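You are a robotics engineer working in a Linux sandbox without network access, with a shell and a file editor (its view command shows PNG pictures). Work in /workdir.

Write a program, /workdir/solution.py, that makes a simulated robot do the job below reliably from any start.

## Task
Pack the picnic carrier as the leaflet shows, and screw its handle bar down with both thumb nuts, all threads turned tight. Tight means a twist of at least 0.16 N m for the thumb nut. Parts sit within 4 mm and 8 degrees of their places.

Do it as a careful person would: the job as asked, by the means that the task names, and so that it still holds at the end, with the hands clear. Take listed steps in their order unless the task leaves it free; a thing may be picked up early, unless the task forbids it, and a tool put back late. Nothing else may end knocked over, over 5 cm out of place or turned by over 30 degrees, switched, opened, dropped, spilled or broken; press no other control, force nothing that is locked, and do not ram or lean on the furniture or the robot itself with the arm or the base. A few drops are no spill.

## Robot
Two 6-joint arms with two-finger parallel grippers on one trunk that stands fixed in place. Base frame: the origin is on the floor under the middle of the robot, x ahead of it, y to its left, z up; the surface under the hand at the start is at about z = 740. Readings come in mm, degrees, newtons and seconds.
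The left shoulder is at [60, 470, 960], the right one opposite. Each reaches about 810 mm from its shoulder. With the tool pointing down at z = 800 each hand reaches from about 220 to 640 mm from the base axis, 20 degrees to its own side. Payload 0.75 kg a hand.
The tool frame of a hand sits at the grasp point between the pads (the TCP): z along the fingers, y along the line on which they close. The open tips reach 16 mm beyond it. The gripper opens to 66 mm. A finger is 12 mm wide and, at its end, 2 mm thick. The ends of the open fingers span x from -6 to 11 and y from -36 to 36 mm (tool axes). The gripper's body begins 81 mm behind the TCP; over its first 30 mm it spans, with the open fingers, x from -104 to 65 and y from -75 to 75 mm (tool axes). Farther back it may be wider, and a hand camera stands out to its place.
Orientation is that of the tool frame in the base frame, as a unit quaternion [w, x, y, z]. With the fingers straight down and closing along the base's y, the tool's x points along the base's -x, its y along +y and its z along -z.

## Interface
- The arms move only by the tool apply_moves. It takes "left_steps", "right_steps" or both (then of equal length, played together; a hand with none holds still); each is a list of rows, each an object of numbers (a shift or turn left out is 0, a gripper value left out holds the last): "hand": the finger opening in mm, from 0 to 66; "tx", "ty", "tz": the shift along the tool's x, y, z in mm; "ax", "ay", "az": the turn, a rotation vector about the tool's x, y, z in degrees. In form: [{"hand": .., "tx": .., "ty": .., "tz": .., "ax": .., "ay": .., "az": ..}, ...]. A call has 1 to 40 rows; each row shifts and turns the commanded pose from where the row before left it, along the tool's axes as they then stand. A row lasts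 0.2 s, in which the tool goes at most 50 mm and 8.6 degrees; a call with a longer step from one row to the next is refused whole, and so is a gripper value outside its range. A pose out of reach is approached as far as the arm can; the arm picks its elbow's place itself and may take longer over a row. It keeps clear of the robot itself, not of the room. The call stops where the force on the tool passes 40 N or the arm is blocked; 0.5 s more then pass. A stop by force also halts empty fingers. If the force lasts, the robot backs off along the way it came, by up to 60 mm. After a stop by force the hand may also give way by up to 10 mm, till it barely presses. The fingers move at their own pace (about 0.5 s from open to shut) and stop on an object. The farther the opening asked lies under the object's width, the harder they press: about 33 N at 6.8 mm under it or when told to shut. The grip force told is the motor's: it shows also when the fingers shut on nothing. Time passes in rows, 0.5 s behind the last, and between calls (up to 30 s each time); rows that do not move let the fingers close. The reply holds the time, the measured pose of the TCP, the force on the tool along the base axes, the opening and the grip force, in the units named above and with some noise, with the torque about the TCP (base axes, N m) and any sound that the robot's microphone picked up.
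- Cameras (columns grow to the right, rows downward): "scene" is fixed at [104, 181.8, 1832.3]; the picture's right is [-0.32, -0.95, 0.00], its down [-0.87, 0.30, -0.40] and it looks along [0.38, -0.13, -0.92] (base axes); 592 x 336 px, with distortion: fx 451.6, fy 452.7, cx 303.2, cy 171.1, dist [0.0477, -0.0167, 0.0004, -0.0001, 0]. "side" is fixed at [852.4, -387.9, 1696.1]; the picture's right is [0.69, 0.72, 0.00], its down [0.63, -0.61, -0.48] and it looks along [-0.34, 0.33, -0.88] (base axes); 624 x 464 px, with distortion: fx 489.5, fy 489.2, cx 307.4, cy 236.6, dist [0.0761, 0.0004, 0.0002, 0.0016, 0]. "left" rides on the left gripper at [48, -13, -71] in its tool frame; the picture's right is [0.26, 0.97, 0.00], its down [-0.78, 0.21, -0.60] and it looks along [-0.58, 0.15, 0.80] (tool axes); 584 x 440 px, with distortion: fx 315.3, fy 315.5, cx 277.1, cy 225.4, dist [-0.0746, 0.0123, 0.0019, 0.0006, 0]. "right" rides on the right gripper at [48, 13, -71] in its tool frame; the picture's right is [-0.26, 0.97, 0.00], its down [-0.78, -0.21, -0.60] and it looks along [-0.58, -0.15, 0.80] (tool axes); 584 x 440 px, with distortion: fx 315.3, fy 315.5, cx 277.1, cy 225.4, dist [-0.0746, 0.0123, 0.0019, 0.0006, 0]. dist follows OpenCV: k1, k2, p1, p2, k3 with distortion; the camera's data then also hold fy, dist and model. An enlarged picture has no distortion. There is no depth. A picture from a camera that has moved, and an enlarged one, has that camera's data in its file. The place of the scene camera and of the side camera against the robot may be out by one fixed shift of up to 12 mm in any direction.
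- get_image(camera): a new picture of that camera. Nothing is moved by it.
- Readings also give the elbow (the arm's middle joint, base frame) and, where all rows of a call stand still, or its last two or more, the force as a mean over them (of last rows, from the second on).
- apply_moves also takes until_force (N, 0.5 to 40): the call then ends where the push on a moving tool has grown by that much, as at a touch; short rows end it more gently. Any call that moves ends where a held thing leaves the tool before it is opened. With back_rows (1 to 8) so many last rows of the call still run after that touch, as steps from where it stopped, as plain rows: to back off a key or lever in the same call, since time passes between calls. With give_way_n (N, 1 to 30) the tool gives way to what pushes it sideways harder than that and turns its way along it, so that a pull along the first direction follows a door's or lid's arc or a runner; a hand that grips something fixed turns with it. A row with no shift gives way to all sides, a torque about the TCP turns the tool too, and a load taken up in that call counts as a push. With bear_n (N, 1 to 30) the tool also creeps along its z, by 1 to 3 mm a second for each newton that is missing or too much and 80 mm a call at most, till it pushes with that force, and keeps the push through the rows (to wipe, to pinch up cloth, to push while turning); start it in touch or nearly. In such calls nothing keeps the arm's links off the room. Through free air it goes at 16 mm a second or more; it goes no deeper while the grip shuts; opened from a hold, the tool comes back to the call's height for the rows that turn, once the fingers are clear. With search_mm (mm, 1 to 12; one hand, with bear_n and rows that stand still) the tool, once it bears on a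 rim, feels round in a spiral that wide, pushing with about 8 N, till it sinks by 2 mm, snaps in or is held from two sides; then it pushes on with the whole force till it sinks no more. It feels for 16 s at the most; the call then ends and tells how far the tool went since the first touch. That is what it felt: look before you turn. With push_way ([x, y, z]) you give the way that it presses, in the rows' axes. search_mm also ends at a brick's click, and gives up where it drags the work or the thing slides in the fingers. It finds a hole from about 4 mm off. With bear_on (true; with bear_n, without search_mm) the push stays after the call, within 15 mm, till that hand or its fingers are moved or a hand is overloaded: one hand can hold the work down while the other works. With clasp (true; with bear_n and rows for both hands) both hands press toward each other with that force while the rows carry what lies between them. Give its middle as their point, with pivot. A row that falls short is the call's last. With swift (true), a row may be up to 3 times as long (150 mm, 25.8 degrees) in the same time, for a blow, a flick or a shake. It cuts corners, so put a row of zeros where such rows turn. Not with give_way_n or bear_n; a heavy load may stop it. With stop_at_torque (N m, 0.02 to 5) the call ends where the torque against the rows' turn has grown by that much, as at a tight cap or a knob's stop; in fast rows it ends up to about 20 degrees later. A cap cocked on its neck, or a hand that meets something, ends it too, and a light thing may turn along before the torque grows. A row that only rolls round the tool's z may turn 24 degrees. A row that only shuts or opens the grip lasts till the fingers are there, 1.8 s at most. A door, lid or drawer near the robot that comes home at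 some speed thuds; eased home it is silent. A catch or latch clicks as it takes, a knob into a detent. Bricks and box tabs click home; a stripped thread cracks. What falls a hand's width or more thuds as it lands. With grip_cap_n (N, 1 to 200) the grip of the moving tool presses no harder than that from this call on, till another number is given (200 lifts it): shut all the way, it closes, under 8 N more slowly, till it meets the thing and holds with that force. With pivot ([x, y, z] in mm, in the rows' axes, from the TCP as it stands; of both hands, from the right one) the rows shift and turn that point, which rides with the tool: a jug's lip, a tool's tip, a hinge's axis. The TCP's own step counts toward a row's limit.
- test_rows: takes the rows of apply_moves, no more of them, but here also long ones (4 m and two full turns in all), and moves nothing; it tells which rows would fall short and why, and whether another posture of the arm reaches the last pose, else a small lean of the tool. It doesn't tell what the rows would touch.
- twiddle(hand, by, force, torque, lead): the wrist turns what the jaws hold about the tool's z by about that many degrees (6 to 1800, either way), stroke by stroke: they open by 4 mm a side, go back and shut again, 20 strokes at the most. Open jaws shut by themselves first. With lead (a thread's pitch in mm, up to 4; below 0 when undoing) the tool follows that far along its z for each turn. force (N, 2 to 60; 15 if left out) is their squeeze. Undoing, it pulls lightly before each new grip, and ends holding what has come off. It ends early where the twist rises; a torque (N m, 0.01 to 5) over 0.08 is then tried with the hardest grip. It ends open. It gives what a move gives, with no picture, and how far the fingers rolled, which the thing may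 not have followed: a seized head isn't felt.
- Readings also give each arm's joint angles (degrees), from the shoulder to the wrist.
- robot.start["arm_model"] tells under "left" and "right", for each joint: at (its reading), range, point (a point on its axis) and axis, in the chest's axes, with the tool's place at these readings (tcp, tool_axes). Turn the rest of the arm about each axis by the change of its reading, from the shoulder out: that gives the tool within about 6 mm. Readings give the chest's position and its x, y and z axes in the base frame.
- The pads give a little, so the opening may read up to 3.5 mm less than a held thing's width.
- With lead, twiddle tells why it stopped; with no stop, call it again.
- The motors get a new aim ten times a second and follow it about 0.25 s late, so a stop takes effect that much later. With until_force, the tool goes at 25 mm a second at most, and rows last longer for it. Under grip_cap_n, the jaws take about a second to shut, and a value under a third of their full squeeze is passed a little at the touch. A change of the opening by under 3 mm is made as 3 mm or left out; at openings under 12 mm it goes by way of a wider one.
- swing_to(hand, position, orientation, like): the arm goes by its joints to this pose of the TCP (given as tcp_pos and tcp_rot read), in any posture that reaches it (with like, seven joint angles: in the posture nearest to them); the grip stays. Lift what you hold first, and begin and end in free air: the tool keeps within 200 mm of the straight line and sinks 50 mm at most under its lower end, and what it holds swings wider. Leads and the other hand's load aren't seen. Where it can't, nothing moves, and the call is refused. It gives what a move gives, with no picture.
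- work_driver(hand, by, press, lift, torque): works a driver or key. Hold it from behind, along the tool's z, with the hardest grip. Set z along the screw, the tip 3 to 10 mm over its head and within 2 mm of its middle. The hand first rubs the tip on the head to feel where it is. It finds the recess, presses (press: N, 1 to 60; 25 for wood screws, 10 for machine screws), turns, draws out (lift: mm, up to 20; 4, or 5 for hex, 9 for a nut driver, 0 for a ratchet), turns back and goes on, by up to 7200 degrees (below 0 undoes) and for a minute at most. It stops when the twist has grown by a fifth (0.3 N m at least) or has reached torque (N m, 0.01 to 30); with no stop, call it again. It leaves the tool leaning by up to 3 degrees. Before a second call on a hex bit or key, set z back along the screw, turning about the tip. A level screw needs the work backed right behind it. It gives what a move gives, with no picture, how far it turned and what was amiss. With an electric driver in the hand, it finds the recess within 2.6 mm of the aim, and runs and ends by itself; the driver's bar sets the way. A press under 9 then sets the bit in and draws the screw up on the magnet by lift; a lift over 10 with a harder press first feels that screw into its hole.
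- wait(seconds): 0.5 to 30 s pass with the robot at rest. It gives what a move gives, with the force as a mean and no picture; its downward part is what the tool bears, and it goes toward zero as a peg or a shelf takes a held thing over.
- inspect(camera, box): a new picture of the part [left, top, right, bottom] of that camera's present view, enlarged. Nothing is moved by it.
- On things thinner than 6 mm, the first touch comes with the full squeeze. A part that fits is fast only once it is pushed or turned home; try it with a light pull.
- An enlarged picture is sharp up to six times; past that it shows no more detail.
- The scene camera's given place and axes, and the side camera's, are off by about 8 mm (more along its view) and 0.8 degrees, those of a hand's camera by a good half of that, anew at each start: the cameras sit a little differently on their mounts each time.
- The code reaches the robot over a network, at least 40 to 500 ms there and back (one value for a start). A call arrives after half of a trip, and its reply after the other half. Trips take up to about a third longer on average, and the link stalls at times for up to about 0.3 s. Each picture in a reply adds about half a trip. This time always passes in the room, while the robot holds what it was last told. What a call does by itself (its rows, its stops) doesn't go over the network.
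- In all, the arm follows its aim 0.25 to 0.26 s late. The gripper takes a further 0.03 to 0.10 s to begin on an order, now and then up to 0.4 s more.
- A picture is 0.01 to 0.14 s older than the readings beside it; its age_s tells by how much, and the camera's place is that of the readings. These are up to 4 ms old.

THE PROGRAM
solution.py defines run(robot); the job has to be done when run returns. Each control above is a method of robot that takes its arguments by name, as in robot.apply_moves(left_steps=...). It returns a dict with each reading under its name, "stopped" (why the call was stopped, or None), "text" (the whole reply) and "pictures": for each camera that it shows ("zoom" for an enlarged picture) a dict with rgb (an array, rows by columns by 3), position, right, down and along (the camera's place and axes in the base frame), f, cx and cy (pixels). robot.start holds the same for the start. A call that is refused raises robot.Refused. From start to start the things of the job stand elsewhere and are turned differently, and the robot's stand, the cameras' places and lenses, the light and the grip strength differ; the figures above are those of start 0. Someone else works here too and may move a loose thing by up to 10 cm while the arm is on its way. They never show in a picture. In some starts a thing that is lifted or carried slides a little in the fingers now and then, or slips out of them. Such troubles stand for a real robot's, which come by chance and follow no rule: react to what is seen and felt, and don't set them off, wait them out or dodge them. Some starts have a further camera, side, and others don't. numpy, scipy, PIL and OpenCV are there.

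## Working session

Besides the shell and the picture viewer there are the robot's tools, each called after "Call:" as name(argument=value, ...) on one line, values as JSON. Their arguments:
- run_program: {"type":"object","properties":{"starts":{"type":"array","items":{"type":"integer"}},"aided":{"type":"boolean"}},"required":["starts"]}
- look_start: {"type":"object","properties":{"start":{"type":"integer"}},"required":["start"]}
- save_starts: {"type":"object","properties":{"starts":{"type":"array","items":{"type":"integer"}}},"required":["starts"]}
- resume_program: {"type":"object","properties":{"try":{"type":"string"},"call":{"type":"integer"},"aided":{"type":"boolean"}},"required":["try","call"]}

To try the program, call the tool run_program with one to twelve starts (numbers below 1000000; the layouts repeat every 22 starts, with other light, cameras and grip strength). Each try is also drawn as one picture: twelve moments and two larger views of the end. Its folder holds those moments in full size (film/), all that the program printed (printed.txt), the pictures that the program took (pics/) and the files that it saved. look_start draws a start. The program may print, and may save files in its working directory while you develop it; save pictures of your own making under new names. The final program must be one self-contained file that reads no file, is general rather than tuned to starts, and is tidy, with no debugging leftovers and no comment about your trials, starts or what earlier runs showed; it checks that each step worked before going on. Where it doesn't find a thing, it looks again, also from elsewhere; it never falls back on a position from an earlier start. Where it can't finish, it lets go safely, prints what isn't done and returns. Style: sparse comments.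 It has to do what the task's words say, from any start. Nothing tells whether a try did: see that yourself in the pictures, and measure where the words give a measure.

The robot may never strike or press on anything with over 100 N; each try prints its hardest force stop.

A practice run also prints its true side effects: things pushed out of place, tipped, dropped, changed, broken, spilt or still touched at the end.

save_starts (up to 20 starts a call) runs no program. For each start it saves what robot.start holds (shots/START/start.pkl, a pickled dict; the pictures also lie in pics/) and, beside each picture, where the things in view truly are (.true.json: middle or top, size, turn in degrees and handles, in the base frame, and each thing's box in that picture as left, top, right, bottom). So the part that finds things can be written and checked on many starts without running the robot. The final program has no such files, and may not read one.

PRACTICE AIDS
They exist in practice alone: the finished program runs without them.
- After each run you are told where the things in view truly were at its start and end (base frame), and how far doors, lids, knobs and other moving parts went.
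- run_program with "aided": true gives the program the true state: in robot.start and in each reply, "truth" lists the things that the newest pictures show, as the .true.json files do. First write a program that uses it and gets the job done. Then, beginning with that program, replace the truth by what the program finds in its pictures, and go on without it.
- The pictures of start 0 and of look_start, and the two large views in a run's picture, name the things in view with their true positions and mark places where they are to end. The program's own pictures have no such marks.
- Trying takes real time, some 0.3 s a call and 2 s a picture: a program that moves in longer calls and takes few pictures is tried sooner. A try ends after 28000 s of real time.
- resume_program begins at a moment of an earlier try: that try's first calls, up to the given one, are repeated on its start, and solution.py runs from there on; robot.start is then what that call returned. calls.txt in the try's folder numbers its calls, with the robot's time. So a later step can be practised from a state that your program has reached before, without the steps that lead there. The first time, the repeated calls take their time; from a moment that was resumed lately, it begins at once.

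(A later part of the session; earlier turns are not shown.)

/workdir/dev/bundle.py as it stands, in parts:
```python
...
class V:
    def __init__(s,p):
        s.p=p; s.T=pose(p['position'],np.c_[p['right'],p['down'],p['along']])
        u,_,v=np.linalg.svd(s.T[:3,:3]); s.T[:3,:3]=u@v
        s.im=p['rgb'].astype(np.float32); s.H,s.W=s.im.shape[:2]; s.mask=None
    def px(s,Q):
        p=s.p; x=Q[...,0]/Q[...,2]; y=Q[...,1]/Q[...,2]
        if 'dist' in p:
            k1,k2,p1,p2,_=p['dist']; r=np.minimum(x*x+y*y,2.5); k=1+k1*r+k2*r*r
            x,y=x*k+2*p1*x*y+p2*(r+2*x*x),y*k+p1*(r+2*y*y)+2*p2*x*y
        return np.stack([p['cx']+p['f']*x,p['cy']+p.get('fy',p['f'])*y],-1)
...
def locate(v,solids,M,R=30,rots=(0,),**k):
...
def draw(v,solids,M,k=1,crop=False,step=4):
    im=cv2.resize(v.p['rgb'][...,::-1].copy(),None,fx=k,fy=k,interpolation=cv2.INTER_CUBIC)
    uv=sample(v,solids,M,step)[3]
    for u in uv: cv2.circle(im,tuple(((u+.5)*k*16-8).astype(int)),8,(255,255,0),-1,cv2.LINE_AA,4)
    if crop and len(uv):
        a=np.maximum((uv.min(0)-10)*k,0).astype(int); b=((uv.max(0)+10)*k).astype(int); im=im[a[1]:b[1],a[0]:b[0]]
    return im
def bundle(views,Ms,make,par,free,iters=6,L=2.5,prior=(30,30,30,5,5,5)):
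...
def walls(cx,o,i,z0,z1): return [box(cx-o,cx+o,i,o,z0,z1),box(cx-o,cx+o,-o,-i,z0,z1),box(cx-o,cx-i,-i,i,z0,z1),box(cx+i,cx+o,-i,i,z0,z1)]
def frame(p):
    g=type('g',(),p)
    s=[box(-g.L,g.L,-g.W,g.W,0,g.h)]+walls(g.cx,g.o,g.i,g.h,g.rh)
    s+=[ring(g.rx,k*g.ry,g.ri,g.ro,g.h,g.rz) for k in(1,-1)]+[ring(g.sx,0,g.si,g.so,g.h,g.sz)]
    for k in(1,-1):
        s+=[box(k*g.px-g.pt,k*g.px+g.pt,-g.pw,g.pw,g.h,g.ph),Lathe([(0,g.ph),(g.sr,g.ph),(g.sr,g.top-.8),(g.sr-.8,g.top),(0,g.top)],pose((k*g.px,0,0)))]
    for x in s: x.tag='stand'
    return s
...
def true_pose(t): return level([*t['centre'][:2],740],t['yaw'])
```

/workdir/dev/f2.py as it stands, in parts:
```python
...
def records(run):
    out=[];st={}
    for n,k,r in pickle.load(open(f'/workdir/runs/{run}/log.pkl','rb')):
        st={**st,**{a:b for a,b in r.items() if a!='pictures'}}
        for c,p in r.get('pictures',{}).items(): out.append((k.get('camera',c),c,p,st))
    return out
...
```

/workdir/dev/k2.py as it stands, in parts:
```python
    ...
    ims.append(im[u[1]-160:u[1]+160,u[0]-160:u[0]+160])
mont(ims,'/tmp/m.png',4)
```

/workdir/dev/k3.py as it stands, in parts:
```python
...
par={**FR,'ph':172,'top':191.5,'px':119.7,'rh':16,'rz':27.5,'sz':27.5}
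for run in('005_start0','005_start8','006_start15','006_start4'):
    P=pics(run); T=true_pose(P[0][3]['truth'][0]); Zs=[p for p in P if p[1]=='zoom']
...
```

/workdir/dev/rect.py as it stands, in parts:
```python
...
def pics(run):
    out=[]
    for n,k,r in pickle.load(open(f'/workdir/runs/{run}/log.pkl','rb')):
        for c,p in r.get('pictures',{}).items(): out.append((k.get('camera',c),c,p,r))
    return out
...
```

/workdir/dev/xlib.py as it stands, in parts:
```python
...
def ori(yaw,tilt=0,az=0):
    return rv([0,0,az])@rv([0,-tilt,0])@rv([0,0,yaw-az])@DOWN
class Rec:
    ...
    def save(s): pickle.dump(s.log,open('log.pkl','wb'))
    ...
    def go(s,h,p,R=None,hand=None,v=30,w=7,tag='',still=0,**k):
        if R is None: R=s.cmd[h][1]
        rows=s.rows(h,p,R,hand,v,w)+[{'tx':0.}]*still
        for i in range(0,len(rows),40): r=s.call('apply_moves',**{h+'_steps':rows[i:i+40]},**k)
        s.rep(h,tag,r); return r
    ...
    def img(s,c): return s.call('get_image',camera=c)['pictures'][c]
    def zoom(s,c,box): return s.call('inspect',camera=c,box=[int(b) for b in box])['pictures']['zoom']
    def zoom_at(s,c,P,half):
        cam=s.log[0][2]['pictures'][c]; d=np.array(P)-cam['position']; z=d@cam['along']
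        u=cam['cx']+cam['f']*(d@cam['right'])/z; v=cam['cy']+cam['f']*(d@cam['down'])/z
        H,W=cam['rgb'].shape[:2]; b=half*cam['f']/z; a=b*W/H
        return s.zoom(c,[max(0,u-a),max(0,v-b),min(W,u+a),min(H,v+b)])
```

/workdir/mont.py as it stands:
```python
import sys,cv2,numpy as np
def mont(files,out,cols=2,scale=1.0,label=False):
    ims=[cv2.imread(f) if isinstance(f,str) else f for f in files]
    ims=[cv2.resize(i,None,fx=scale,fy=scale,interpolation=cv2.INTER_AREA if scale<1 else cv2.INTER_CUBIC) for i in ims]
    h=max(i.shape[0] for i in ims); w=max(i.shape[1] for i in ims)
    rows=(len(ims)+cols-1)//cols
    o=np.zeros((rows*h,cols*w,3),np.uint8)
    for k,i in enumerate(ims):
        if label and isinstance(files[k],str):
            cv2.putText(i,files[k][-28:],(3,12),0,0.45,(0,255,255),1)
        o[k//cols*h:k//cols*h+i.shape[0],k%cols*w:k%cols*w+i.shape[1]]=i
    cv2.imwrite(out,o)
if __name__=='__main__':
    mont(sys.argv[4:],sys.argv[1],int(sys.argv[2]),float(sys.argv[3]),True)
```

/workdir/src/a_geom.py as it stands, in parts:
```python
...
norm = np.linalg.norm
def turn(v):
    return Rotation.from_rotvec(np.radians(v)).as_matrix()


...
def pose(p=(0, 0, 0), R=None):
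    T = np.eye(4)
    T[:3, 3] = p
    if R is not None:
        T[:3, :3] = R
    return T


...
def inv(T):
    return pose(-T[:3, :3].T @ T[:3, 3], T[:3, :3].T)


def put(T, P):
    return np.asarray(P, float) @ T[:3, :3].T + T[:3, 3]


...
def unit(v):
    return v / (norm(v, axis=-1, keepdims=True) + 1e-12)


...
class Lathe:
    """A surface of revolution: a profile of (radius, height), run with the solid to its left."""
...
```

```bash
cd /workdir/dev; cat > g1.py <<'E'
from bundle import *
P=pics('005_start8'); T=P[0][3]['truth']; Zs=[p for p in P if p[1]=='zoom'][14:]
def side(p,t,k,hx,z0,z1):
    v=V(p); c=np.array([*t['centre'][:2],740.]); d=c-v.T[:3,3]; r=unit(np.cross(d,Z))
    a,b=np.meshgrid(np.arange(-hx,hx,1/k),np.arange(z1,z0,-1/k)); Q=put(inv(v.T),c+a[...,None]*r+b[...,None]*Z); uv=v.px(Q).astype(np.float32)
    return cv2.remap(p['rgb'][...,::-1].copy(),uv[...,0],uv[...,1],cv2.INTER_CUBIC)
mont([Zs[i][2]['rgb'][...,::-1] for i in(2,5,4,8,9,10,11,12,13)],'/tmp/m.png',3)
print([(t['name'],round(Zs[i][2]['f']/norm(Zs[i][2]['position']-t['centre']),2),round(np.degrees(np.arcsin(unit(Zs[i][2]['position']-t['centre'])[2])))) for i,t in enumerate(T[:14])])
E
python3 g1.py
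```

```text
[('carrier frame', np.float64(1.45), 33), ('green tier', np.float64(3.07), 47), ('white tier', np.float64(3.25), 54), ('pink tier', np.float64(3.34), 42), ('cross divider', np.float64(3.65), 32), ('tier lid', np.float64(3.3), 48), ('sake flask', np.float64(3.17), 26), ('sake cup', np.float64(6.44), 42), ('sake flask', np.float64(3.11), 27), ('sake cup', np.float64(5.6), 30), ('spice shaker', np.float64(4.55), 30), ('handle bar', np.float64(1.38), 26), ('thumb nut', np.float64(6.0), 33), ('thumb nut', np.float64(6.21), 35)]
```

View /tmp/m.png

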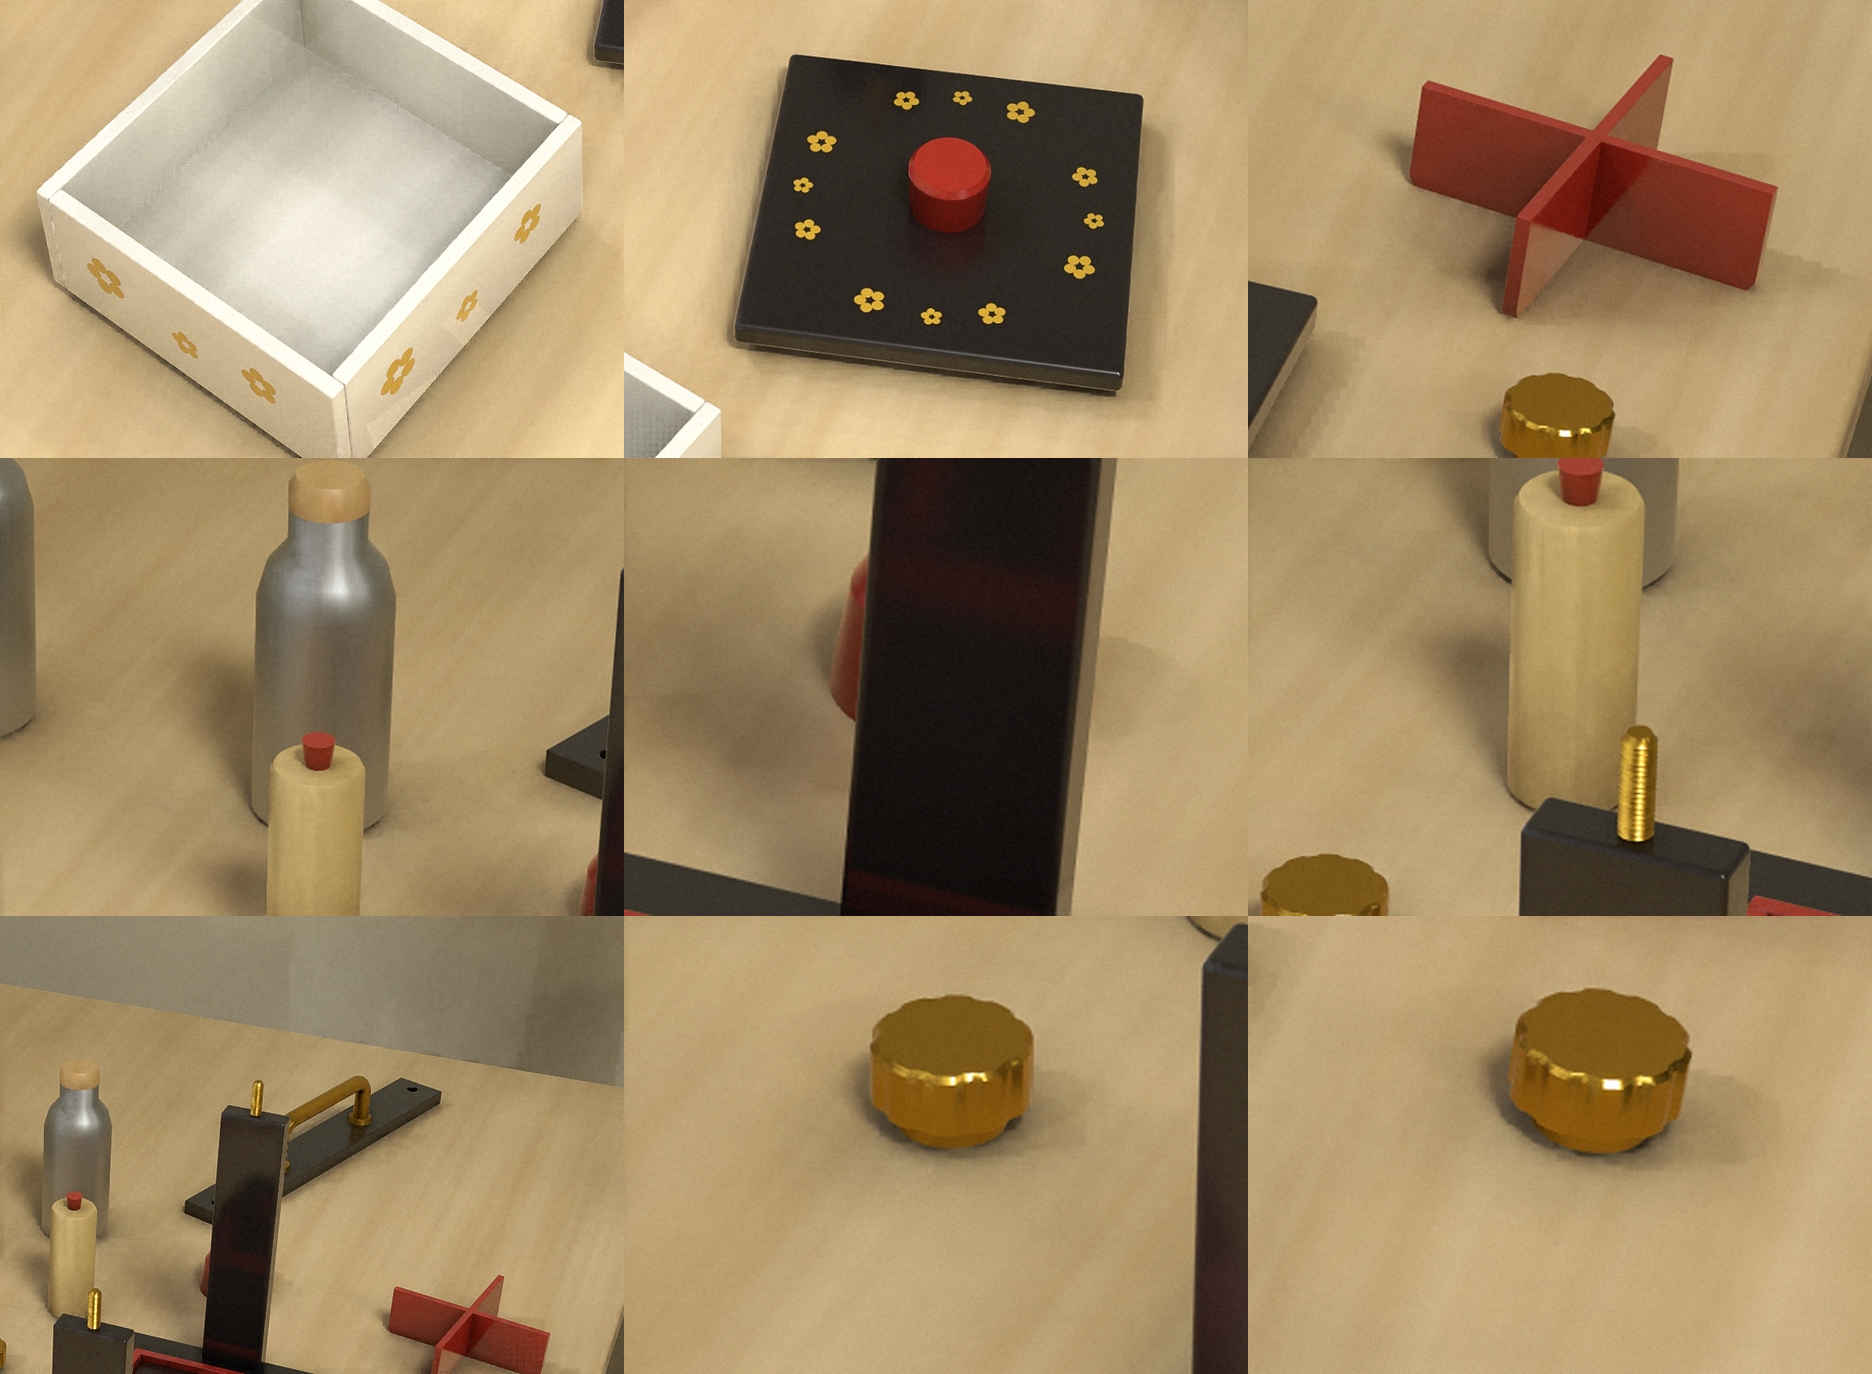

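```bash
cd /workdir; cat > dev/x4.py <<'E'
def run(robot):
    r=Rec(robot)
    try:
        T=robot.start['truth']
        r.go('left',[130,230,1150],ori(0)); r.go('right',[130,-230,1150],ori(0))
        for c in ('scene','side'):
            r.img(c)
            for t in T[:14]:
                try: r.zoom_at(c,t['centre'],max(45,0.72*max(t['size'])))
                except robot.Refused: r.img(c)
        for h,s in (('left',1),('right',-1)):
            for t in T[1:14]:
                c=np.array(t['centre']); S=np.array([60,s*470]); d=c[:2]-S
                if s*c[1]<30 or np.hypot(*d)>620 or np.hypot(c[0]-T[0]['centre'][0],c[1]-T[0]['centre'][1])<230: continue
                az=np.degrees(np.arctan2(d[1],d[0])); u=d/np.hypot(*d)
                r.go(h,[*r.cmd[h][0][:2],1020]); r.go(h,[*(c[:2]-45*u),1020],ori(az))
                r.go(h,[*(c[:2]-45*u),max(895,t['foot_top_z'][1]+60)],still=2); r.img(h); r.zoom(h,[140,0,430,218])
            r.go(h,[*r.cmd[h][0][:2],1020]); r.go(h,[130,s*230,1150],ori(0))
    finally: r.save()
E
cat dev/xlib.py dev/x4.py > solution.py
```

```text
(no output)
```

Call:
run_program(starts=[10,12,13], aided=true)

```text
start 10: the program ran to its end; ended at 84 s after 81 calls; force stops 0; side effects: none; picture: runs/007_start10/film.png
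truly, at the start (base frame, mm): carrier frame middle [431.0, 75.0, 836.0], turned 151.0 degrees; green tier middle [642.0, 474.0, 763.0], turned 104.0 degrees; white tier middle [390.0, 535.0, 763.0], turned -99.0 degrees; pink tier middle [614.0, 319.0, 763.0], turned -72.0 degrees; cross divider middle [516.0, -206.0, 755.0], turned 3.0 degrees; tier lid middle [383.0, 288.0, 754.0], turned -115.0 degrees; sake flask middle [427.0, -415.0, 798.0], turned 8.0 degrees; sake cup middle [397.0, -105.0, 754.0], turned 99.0 degrees; sake flask middle [292.0, -283.0, 798.0], turned -172.0 degrees; sake cup middle [636.0, 160.0, 754.0], turned -125.0 degrees; spice shaker middle [618.0, -105.0, 780.0], turned -149.0 degrees; handle bar middle [477.0, -350.0, 765.0], turned 0.0 degrees; thumb nut middle [616.0, -241.0, 748.0], turned 143.0 degrees; thumb nut middle [321.0, -213.0, 748.0], turned 111.0 degrees
truly, at the end (base frame, mm): carrier frame middle [431.0, 75.0, 836.0], turned 151.0 degrees; green tier middle [642.0, 474.0, 763.0], turned 104.0 degrees; white tier middle [390.0, 535.0, 763.0], turned -99.0 degrees; pink tier middle [614.0, 319.0, 763.0], turned -72.0 degrees; cross divider middle [516.0, -206.0, 755.0], turned 3.0 degrees; tier lid middle [383.0, 288.0, 754.0], turned -115.0 degrees; sake flask middle [427.0, -415.0, 798.0], turned 8.0 degrees; sake cup middle [397.0, -105.0, 754.0], turned 99.0 degrees; sake flask middle [292.0, -283.0, 798.0], turned -172.0 degrees; sake cup middle [636.0, 160.0, 754.0], turned -125.0 degrees; spice shaker middle [618.0, -105.0, 780.0], turned -149.0 degrees; handle bar middle [477.0, -350.0, 765.0], turned 0.0 degrees; thumb nut middle [616.0, -241.0, 748.0], turned 143.0 degrees; thumb nut middle [321.0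, -213.0, 748.0], turned 111.0 degrees

start 12: the program ran to its end; ended at 79 s after 76 calls; force stops 0; side effects: none; picture: runs/007_start12/film.png
truly, at the start (base frame, mm): carrier frame middle [428.0, 207.0, 836.0], turned 2.0 degrees; green tier middle [587.0, 584.0, 763.0], turned 6.0 degrees; white tier middle [374.0, 567.0, 763.0], turned -79.0 degrees; pink tier middle [586.0, 403.0, 763.0], turned -73.0 degrees; cross divider middle [416.0, -99.0, 755.0], turned -106.0 degrees; tier lid middle [388.0, 386.0, 754.0], turned 3.0 degrees; sake flask middle [576.0, -115.0, 798.0], turned -127.0 degrees; sake cup middle [414.0, 15.0, 754.0], turned 151.0 degrees; sake flask middle [296.0, -156.0, 798.0], turned -44.0 degrees; sake cup middle [578.0, -11.0, 754.0], turned 0.0 degrees; spice shaker middle [464.0, 77.0, 780.0], turned -78.0 degrees; handle bar middle [497.0, -313.0, 765.0], turned -175.0 degrees; thumb nut middle [380.0, -241.0, 748.0], turned 6.0 degrees; thumb nut middle [458.0, -219.0, 748.0], turned 77.0 degrees
truly, at the end (base frame, mm): carrier frame middle [428.0, 207.0, 836.0], turned 2.0 degrees; green tier middle [587.0, 584.0, 763.0], turned 6.0 degrees; white tier middle [374.0, 567.0, 763.0], turned -79.0 degrees; pink tier middle [586.0, 403.0, 763.0], turned -73.0 degrees; cross divider middle [416.0, -99.0, 755.0], turned -106.0 degrees; tier lid middle [388.0, 386.0, 754.0], turned 3.0 degrees; sake flask middle [576.0, -115.0, 798.0], turned -127.0 degrees; sake cup middle [414.0, 15.0, 754.0], turned 151.0 degrees; sake flask middle [296.0, -156.0, 798.0], turned -44.0 degrees; sake cup middle [578.0, -11.0, 754.0], turned 0.0 degrees; spice shaker middle [464.0, 77.0, 780.0], turned -78.0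 degrees; handle bar middle [497.0, -313.0, 765.0], turned -175.0 degrees; thumb nut middle [380.0, -241.0, 748.0], turned 6.0 degrees; thumb nut middle [458.0, -219.0, 748.0], turned 77.0 degrees

start 13: the program ran to its end; ended at 63 s after 71 calls; force stops 0; side effects: none; picture: runs/007_start13/film.png
truly, at the start (base frame, mm): carrier frame middle [424.0, 7.0, 836.0], turned 175.0 degrees; green tier middle [629.0, 323.0, 763.0], turned 20.0 degrees; white tier middle [368.0, 376.0, 763.0], turned -53.0 degrees; pink tier middle [586.0, 170.0, 763.0], turned -90.0 degrees; cross divider middle [513.0, -167.0, 755.0], turned 57.0 degrees; tier lid middle [363.0, 205.0, 754.0], turned -126.0 degrees; sake flask middle [638.0, -140.0, 798.0], turned 40.0 degrees; sake cup middle [379.0, -167.0, 754.0], turned 140.0 degrees; sake flask middle [288.0, -214.0, 798.0], turned -35.0 degrees; sake cup middle [669.0, -364.0, 754.0], turned 42.0 degrees; spice shaker middle [349.0, -356.0, 780.0], turned -8.0 degrees; handle bar middle [481.0, -440.0, 765.0], turned 52.0 degrees; thumb nut middle [293.0, -108.0, 748.0], turned -50.0 degrees; thumb nut middle [395.0, -286.0, 748.0], turned -146.0 degrees
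truly, at the end (base frame, mm): carrier frame middle [424.0, 7.0, 836.0], turned 175.0 degrees; green tier middle [629.0, 323.0, 763.0], turned 20.0 degrees; white tier middle [368.0, 376.0, 763.0], turned -53.0 degrees; pink tier middle [586.0, 170.0, 763.0], turned -90.0 degrees; cross divider middle [513.0, -167.0, 755.0], turned 57.0 degrees; tier lid middle [363.0, 205.0, 754.0], turned -126.0 degrees; sake flask middle [638.0, -140.0, 798.0], turned 40.0 degrees; sake cup middle [379.0, -167.0, 754.0], turned 140.0 degrees; sake flask middle [288.0, -214.0, 798.0], turned -35.0 degrees; sake cup middle [669.0, -364.0, 754.0], turned 42.0 degrees; spice shaker middle [349.0, -356.0, 780.0], turned -8.0 degrees; handle bar middle [481.0, -440.0, 765.0], turned 52.0 degrees; thumb nut middle [293.0, -108.0, 748.0], turned -50.0 degrees; thumb nut middle [395.0, -286.0, 748.0], turned -146.0 degrees
```

```bash
cd /workdir/dev; cat > g2.py <<'E'
from k1 import *
def G(p): return type('g',(),p)
def st(s):
    for x in s: x.tag='stand'
    return s
def tier(p):
    g=G(p); return walls(0,g.o,g.i,g.z0,46)+[box(-g.i,g.i,-g.i,g.i,g.z0,g.fl)]
def lid(p):
    g=G(p); return [box(-g.o,g.o,-g.o,g.o,g.z0,g.z1)]+st([Lathe([(0,g.z1),(g.r0,g.z1),(g.r1,g.zk),(g.r2,29),(0,29)])])
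def div(p):
    g=G(p); return st([box(-g.L,g.L,-g.t,g.t,0,g.h),box(-g.t,g.t,-g.L,g.L,0,g.h)])
def flask(p):
    g=G(p); return [Lathe([(0,0),(g.r-1.5,0),(g.r,2),(g.r,g.z1),(g.r2,g.z2),(g.rn,g.z3),(g.rn,g.z4)]),Lathe([(0,g.z4),(g.rs,g.z4),(g.rs,g.z5),(g.rt,116),(0,116)])]
def cup(p):
    g=G(p); return [Lathe([(0,0),(g.r,0),(g.r1,g.z1),(g.r2,g.z2),(g.rf,g.z3),(g.rf,29),(0,29)])]
def shaker(p):
    g=G(p); return [Lathe([(0,0),(g.r,0),(g.r,g.z1),(g.r-1.5,g.z2),(g.p0,g.z2),(g.p1,80),(0,80)])]
def nut(p):
    g=G(p); return [Lathe([(0,0),(g.rh,0),(g.rh,g.z0),(g.r,g.z0),(g.r,g.z1),(g.rt,16),(0,16)])]
def bar(p):
    g=G(p); s=st([box(-g.L,g.L,-g.W,g.W,0,g.t)])
    for k in(1,-1):
        s+=[Lathe([(g.rh+.3,g.t+.02),(g.rh,g.t+.02),(g.rh,g.t+.01),(g.rh+.3,g.t+.01),(g.rh+.3,g.t+.02)],pose((k*g.hx,0,0))),Lathe([(0,g.t),(g.rc,g.t),(g.rc,g.zc),(g.r,g.zc),(g.r,g.z-10)],pose((k*g.lx,0,0)))]
    return s+[Lathe([(g.r,-g.lx+10),(g.r,g.lx-10)],pose((0,0,g.z),turn([0,90,0])))]
M={'tier':(tier,dict(o=55,i=50,z0=5,fl=9)),'lid':(lid,dict(o=55,z0=4,z1=11,r0=11,r1=12,zk=27,r2=11)),'divider':(div,dict(L=49,t=2,h=31)),
'flask':(flask,dict(r=22,z1=78,r2=19,z2=88,rn=12,z3=95,z4=105,rs=12.5,z5=113,rt=10.5)),'cup':(cup,dict(r=21.5,r1=19.5,z1=18,r2=16,z2=25,rf=12,z3=25.2)),
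'shaker':(shaker,dict(r=14,z1=70,z2=72,p0=3.5,p1=4.8)),'nut':(nut,dict(rh=10,z0=4,r=13.3,z1=15,rt=12.5)),'bar':(bar,dict(L=131,W=18,t=9,rh=3.7,hx=119.3,rc=8,zc=11,r=5,z=44,lx=48))}
if __name__=='__main__':
  ims=[]
  for key in sys.argv[1:]:
    make,par=M[key]; views=[];Ms=[]
    for run in('005_start0','005_start8','007_start10','007_start12','007_start13'):
        R=records(run); tr=R[0][3]['truth'][:14]
        for c in('scene','side'):
            Zs=[r for r in R[4:] if r[0]==c][1:15]
            vf=V(Zs[0][2]); Tf=true_pose(tr[0]); Mf,_=locate(vf,frame(pickle.load(open('/tmp/fr.pkl','rb'))),inv(vf.T)@Tf,60,(-1.5,0,1.5),prior=(10,10,10,.8,.8,.8))
            for t,r in zip(tr,Zs):
                if t['name'].split()[-1]==key and r[1]=='zoom':
                    v=V(r[2]); m,sc=locate(v,make(par),Mf@inv(Tf)@true_pose(t),14,prior=(3,3,2,.4,.4,.5))
                    if sc>.25: views.append(v);Ms.append(m)
    print(key,len(views))
    for L in(6,4,3): par,Ms=bundle(views,Ms,make,par,list(par),3,L,prior=(3,3,.3,.1,.1,.3))
    for i in np.linspace(0,len(views)-1,4).astype(int):
        im=draw(views[i],make(par),Ms[i],2,True,5); ims.append(cv2.resize(im,None,fx=430/max(im.shape),fy=430/max(im.shape),interpolation=cv2.INTER_AREA))
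  mont(ims,f'/tmp/m_{sys.argv[1]}.png',4)
E
export OMP_NUM_THREADS=1 OPENBLAS_NUM_THREADS=1; python3 g2.py tier lid divider bar > /tmp/o1 & python3 g2.py flask cup shaker nut; wait; cat /tmp/o1
```

```text
flask 19
{'r': 22.02, 'z1': 75.0, 'r2': 18.88, 'z2': 86.67, 'rn': 12.31, 'z3': 95.65, 'z4': 106.62, 'rs': 12.84, 'z5': 112.32, 'rt': 10.57}
{'r': 22.02, 'z1': 74.62, 'r2': 19.02, 'z2': 85.76, 'rn': 12.38, 'z3': 94.69, 'z4': 106.05, 'rs': 12.77, 'z5': 112.49, 'rt': 10.58}
{'r': 22.02, 'z1': 74.6, 'r2': 19.07, 'z2': 85.55, 'rn': 12.4, 'z3': 94.35, 'z4': 105.92, 'rs': 12.75, 'z5': 112.58, 'rt': 10.58}
cup 18
{'r': 21.52, 'r1': 19.13, 'z1': 19.18, 'r2': 15.99, 'z2': 25.01, 'rf': 12.01, 'z3': 26.0}
{'r': 21.53, 'r1': 19.08, 'z1': 19.68, 'r2': 16.0, 'z2': 24.99, 'rf': 12.01, 'z3': 26.0}
{'r': 21.54, 'r1': 19.05, 'z1': 19.82, 'r2': 16.0, 'z2': 24.99, 'rf': 12.01, 'z3': 26.0}
shaker 10
{'r': 14.09, 'z1': 69.51, 'z2': 71.69, 'p0': 3.77, 'p1': 4.92}
{'r': 14.07, 'z1': 69.61, 'z2': 71.64, 'p0': 3.75, 'p1': 4.89}
{'r': 14.06, 'z1': 69.71, 'z2': 71.54, 'p0': 3.68, 'p1': 4.9}
nut 17
{'rh': 9.51, 'z0': 4.83, 'r': 13.44, 'z1': 14.76, 'rt': 12.54}
{'rh': 9.48, 'z0': 4.87, 'r': 13.49, 'z1': 14.85, 'rt': 12.52}
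{'rh': 9.47, 'z0': 4.88, 'r': 13.5, 'z1': 14.87, 'rt': 12.53}
tier 30
{'o': 54.92, 'i': 50.17, 'z0': 4.56, 'fl': 8.15}
{'o': 54.93, 'i': 50.17, 'z0': 4.59, 'fl': 8.17}
{'o': 54.93, 'i': 50.17, 'z0': 4.6, 'fl': 8.18}
lid 10
{'o': 54.82, 'z0': 3.2, 'z1': 10.29, 'r0': 10.76, 'r1': 12.04, 'zk': 26.48, 'r2': 10.87}
{'o': 54.86, 'z0': 2.97, 'z1': 10.01, 'r0': 10.73, 'r1': 12.09, 'zk': 26.64, 'r2': 10.58}
{'o': 54.89, 'z0': 2.87, 'z1': 9.88, 'r0': 10.74, 'r1': 12.07, 'zk': 26.69, 'r2': 10.57}
divider 10
{'L': 48.85, 't': 1.92, 'h': 31.18}
{'L': 48.86, 't': 1.93, 'h': 31.11}
{'L': 48.86, 't': 1.94, 'h': 31.05}
bar 10
{'L': 131.18, 'W': 17.77, 't': 9.92, 'rh': 3.17, 'hx': 119.39, 'rc': 7.51, 'zc': 11.52, 'r': 5.43, 'z': 41.98, 'lx': 49.94}
{'L': 131.17, 'W': 17.76, 't': 10.21, 'rh': 3.22, 'hx': 119.32, 'rc': 7.76, 'zc': 13.38, 'r': 5.37, 'z': 42.27, 'lx': 50.15}
{'L': 131.16, 'W': 17.77, 't': 10.38, 'rh': 3.24, 'hx': 119.29, 'rc': 7.82, 'zc': 13.58, 'r': 5.37, 'z': 42.45, 'lx': 50.15}
```

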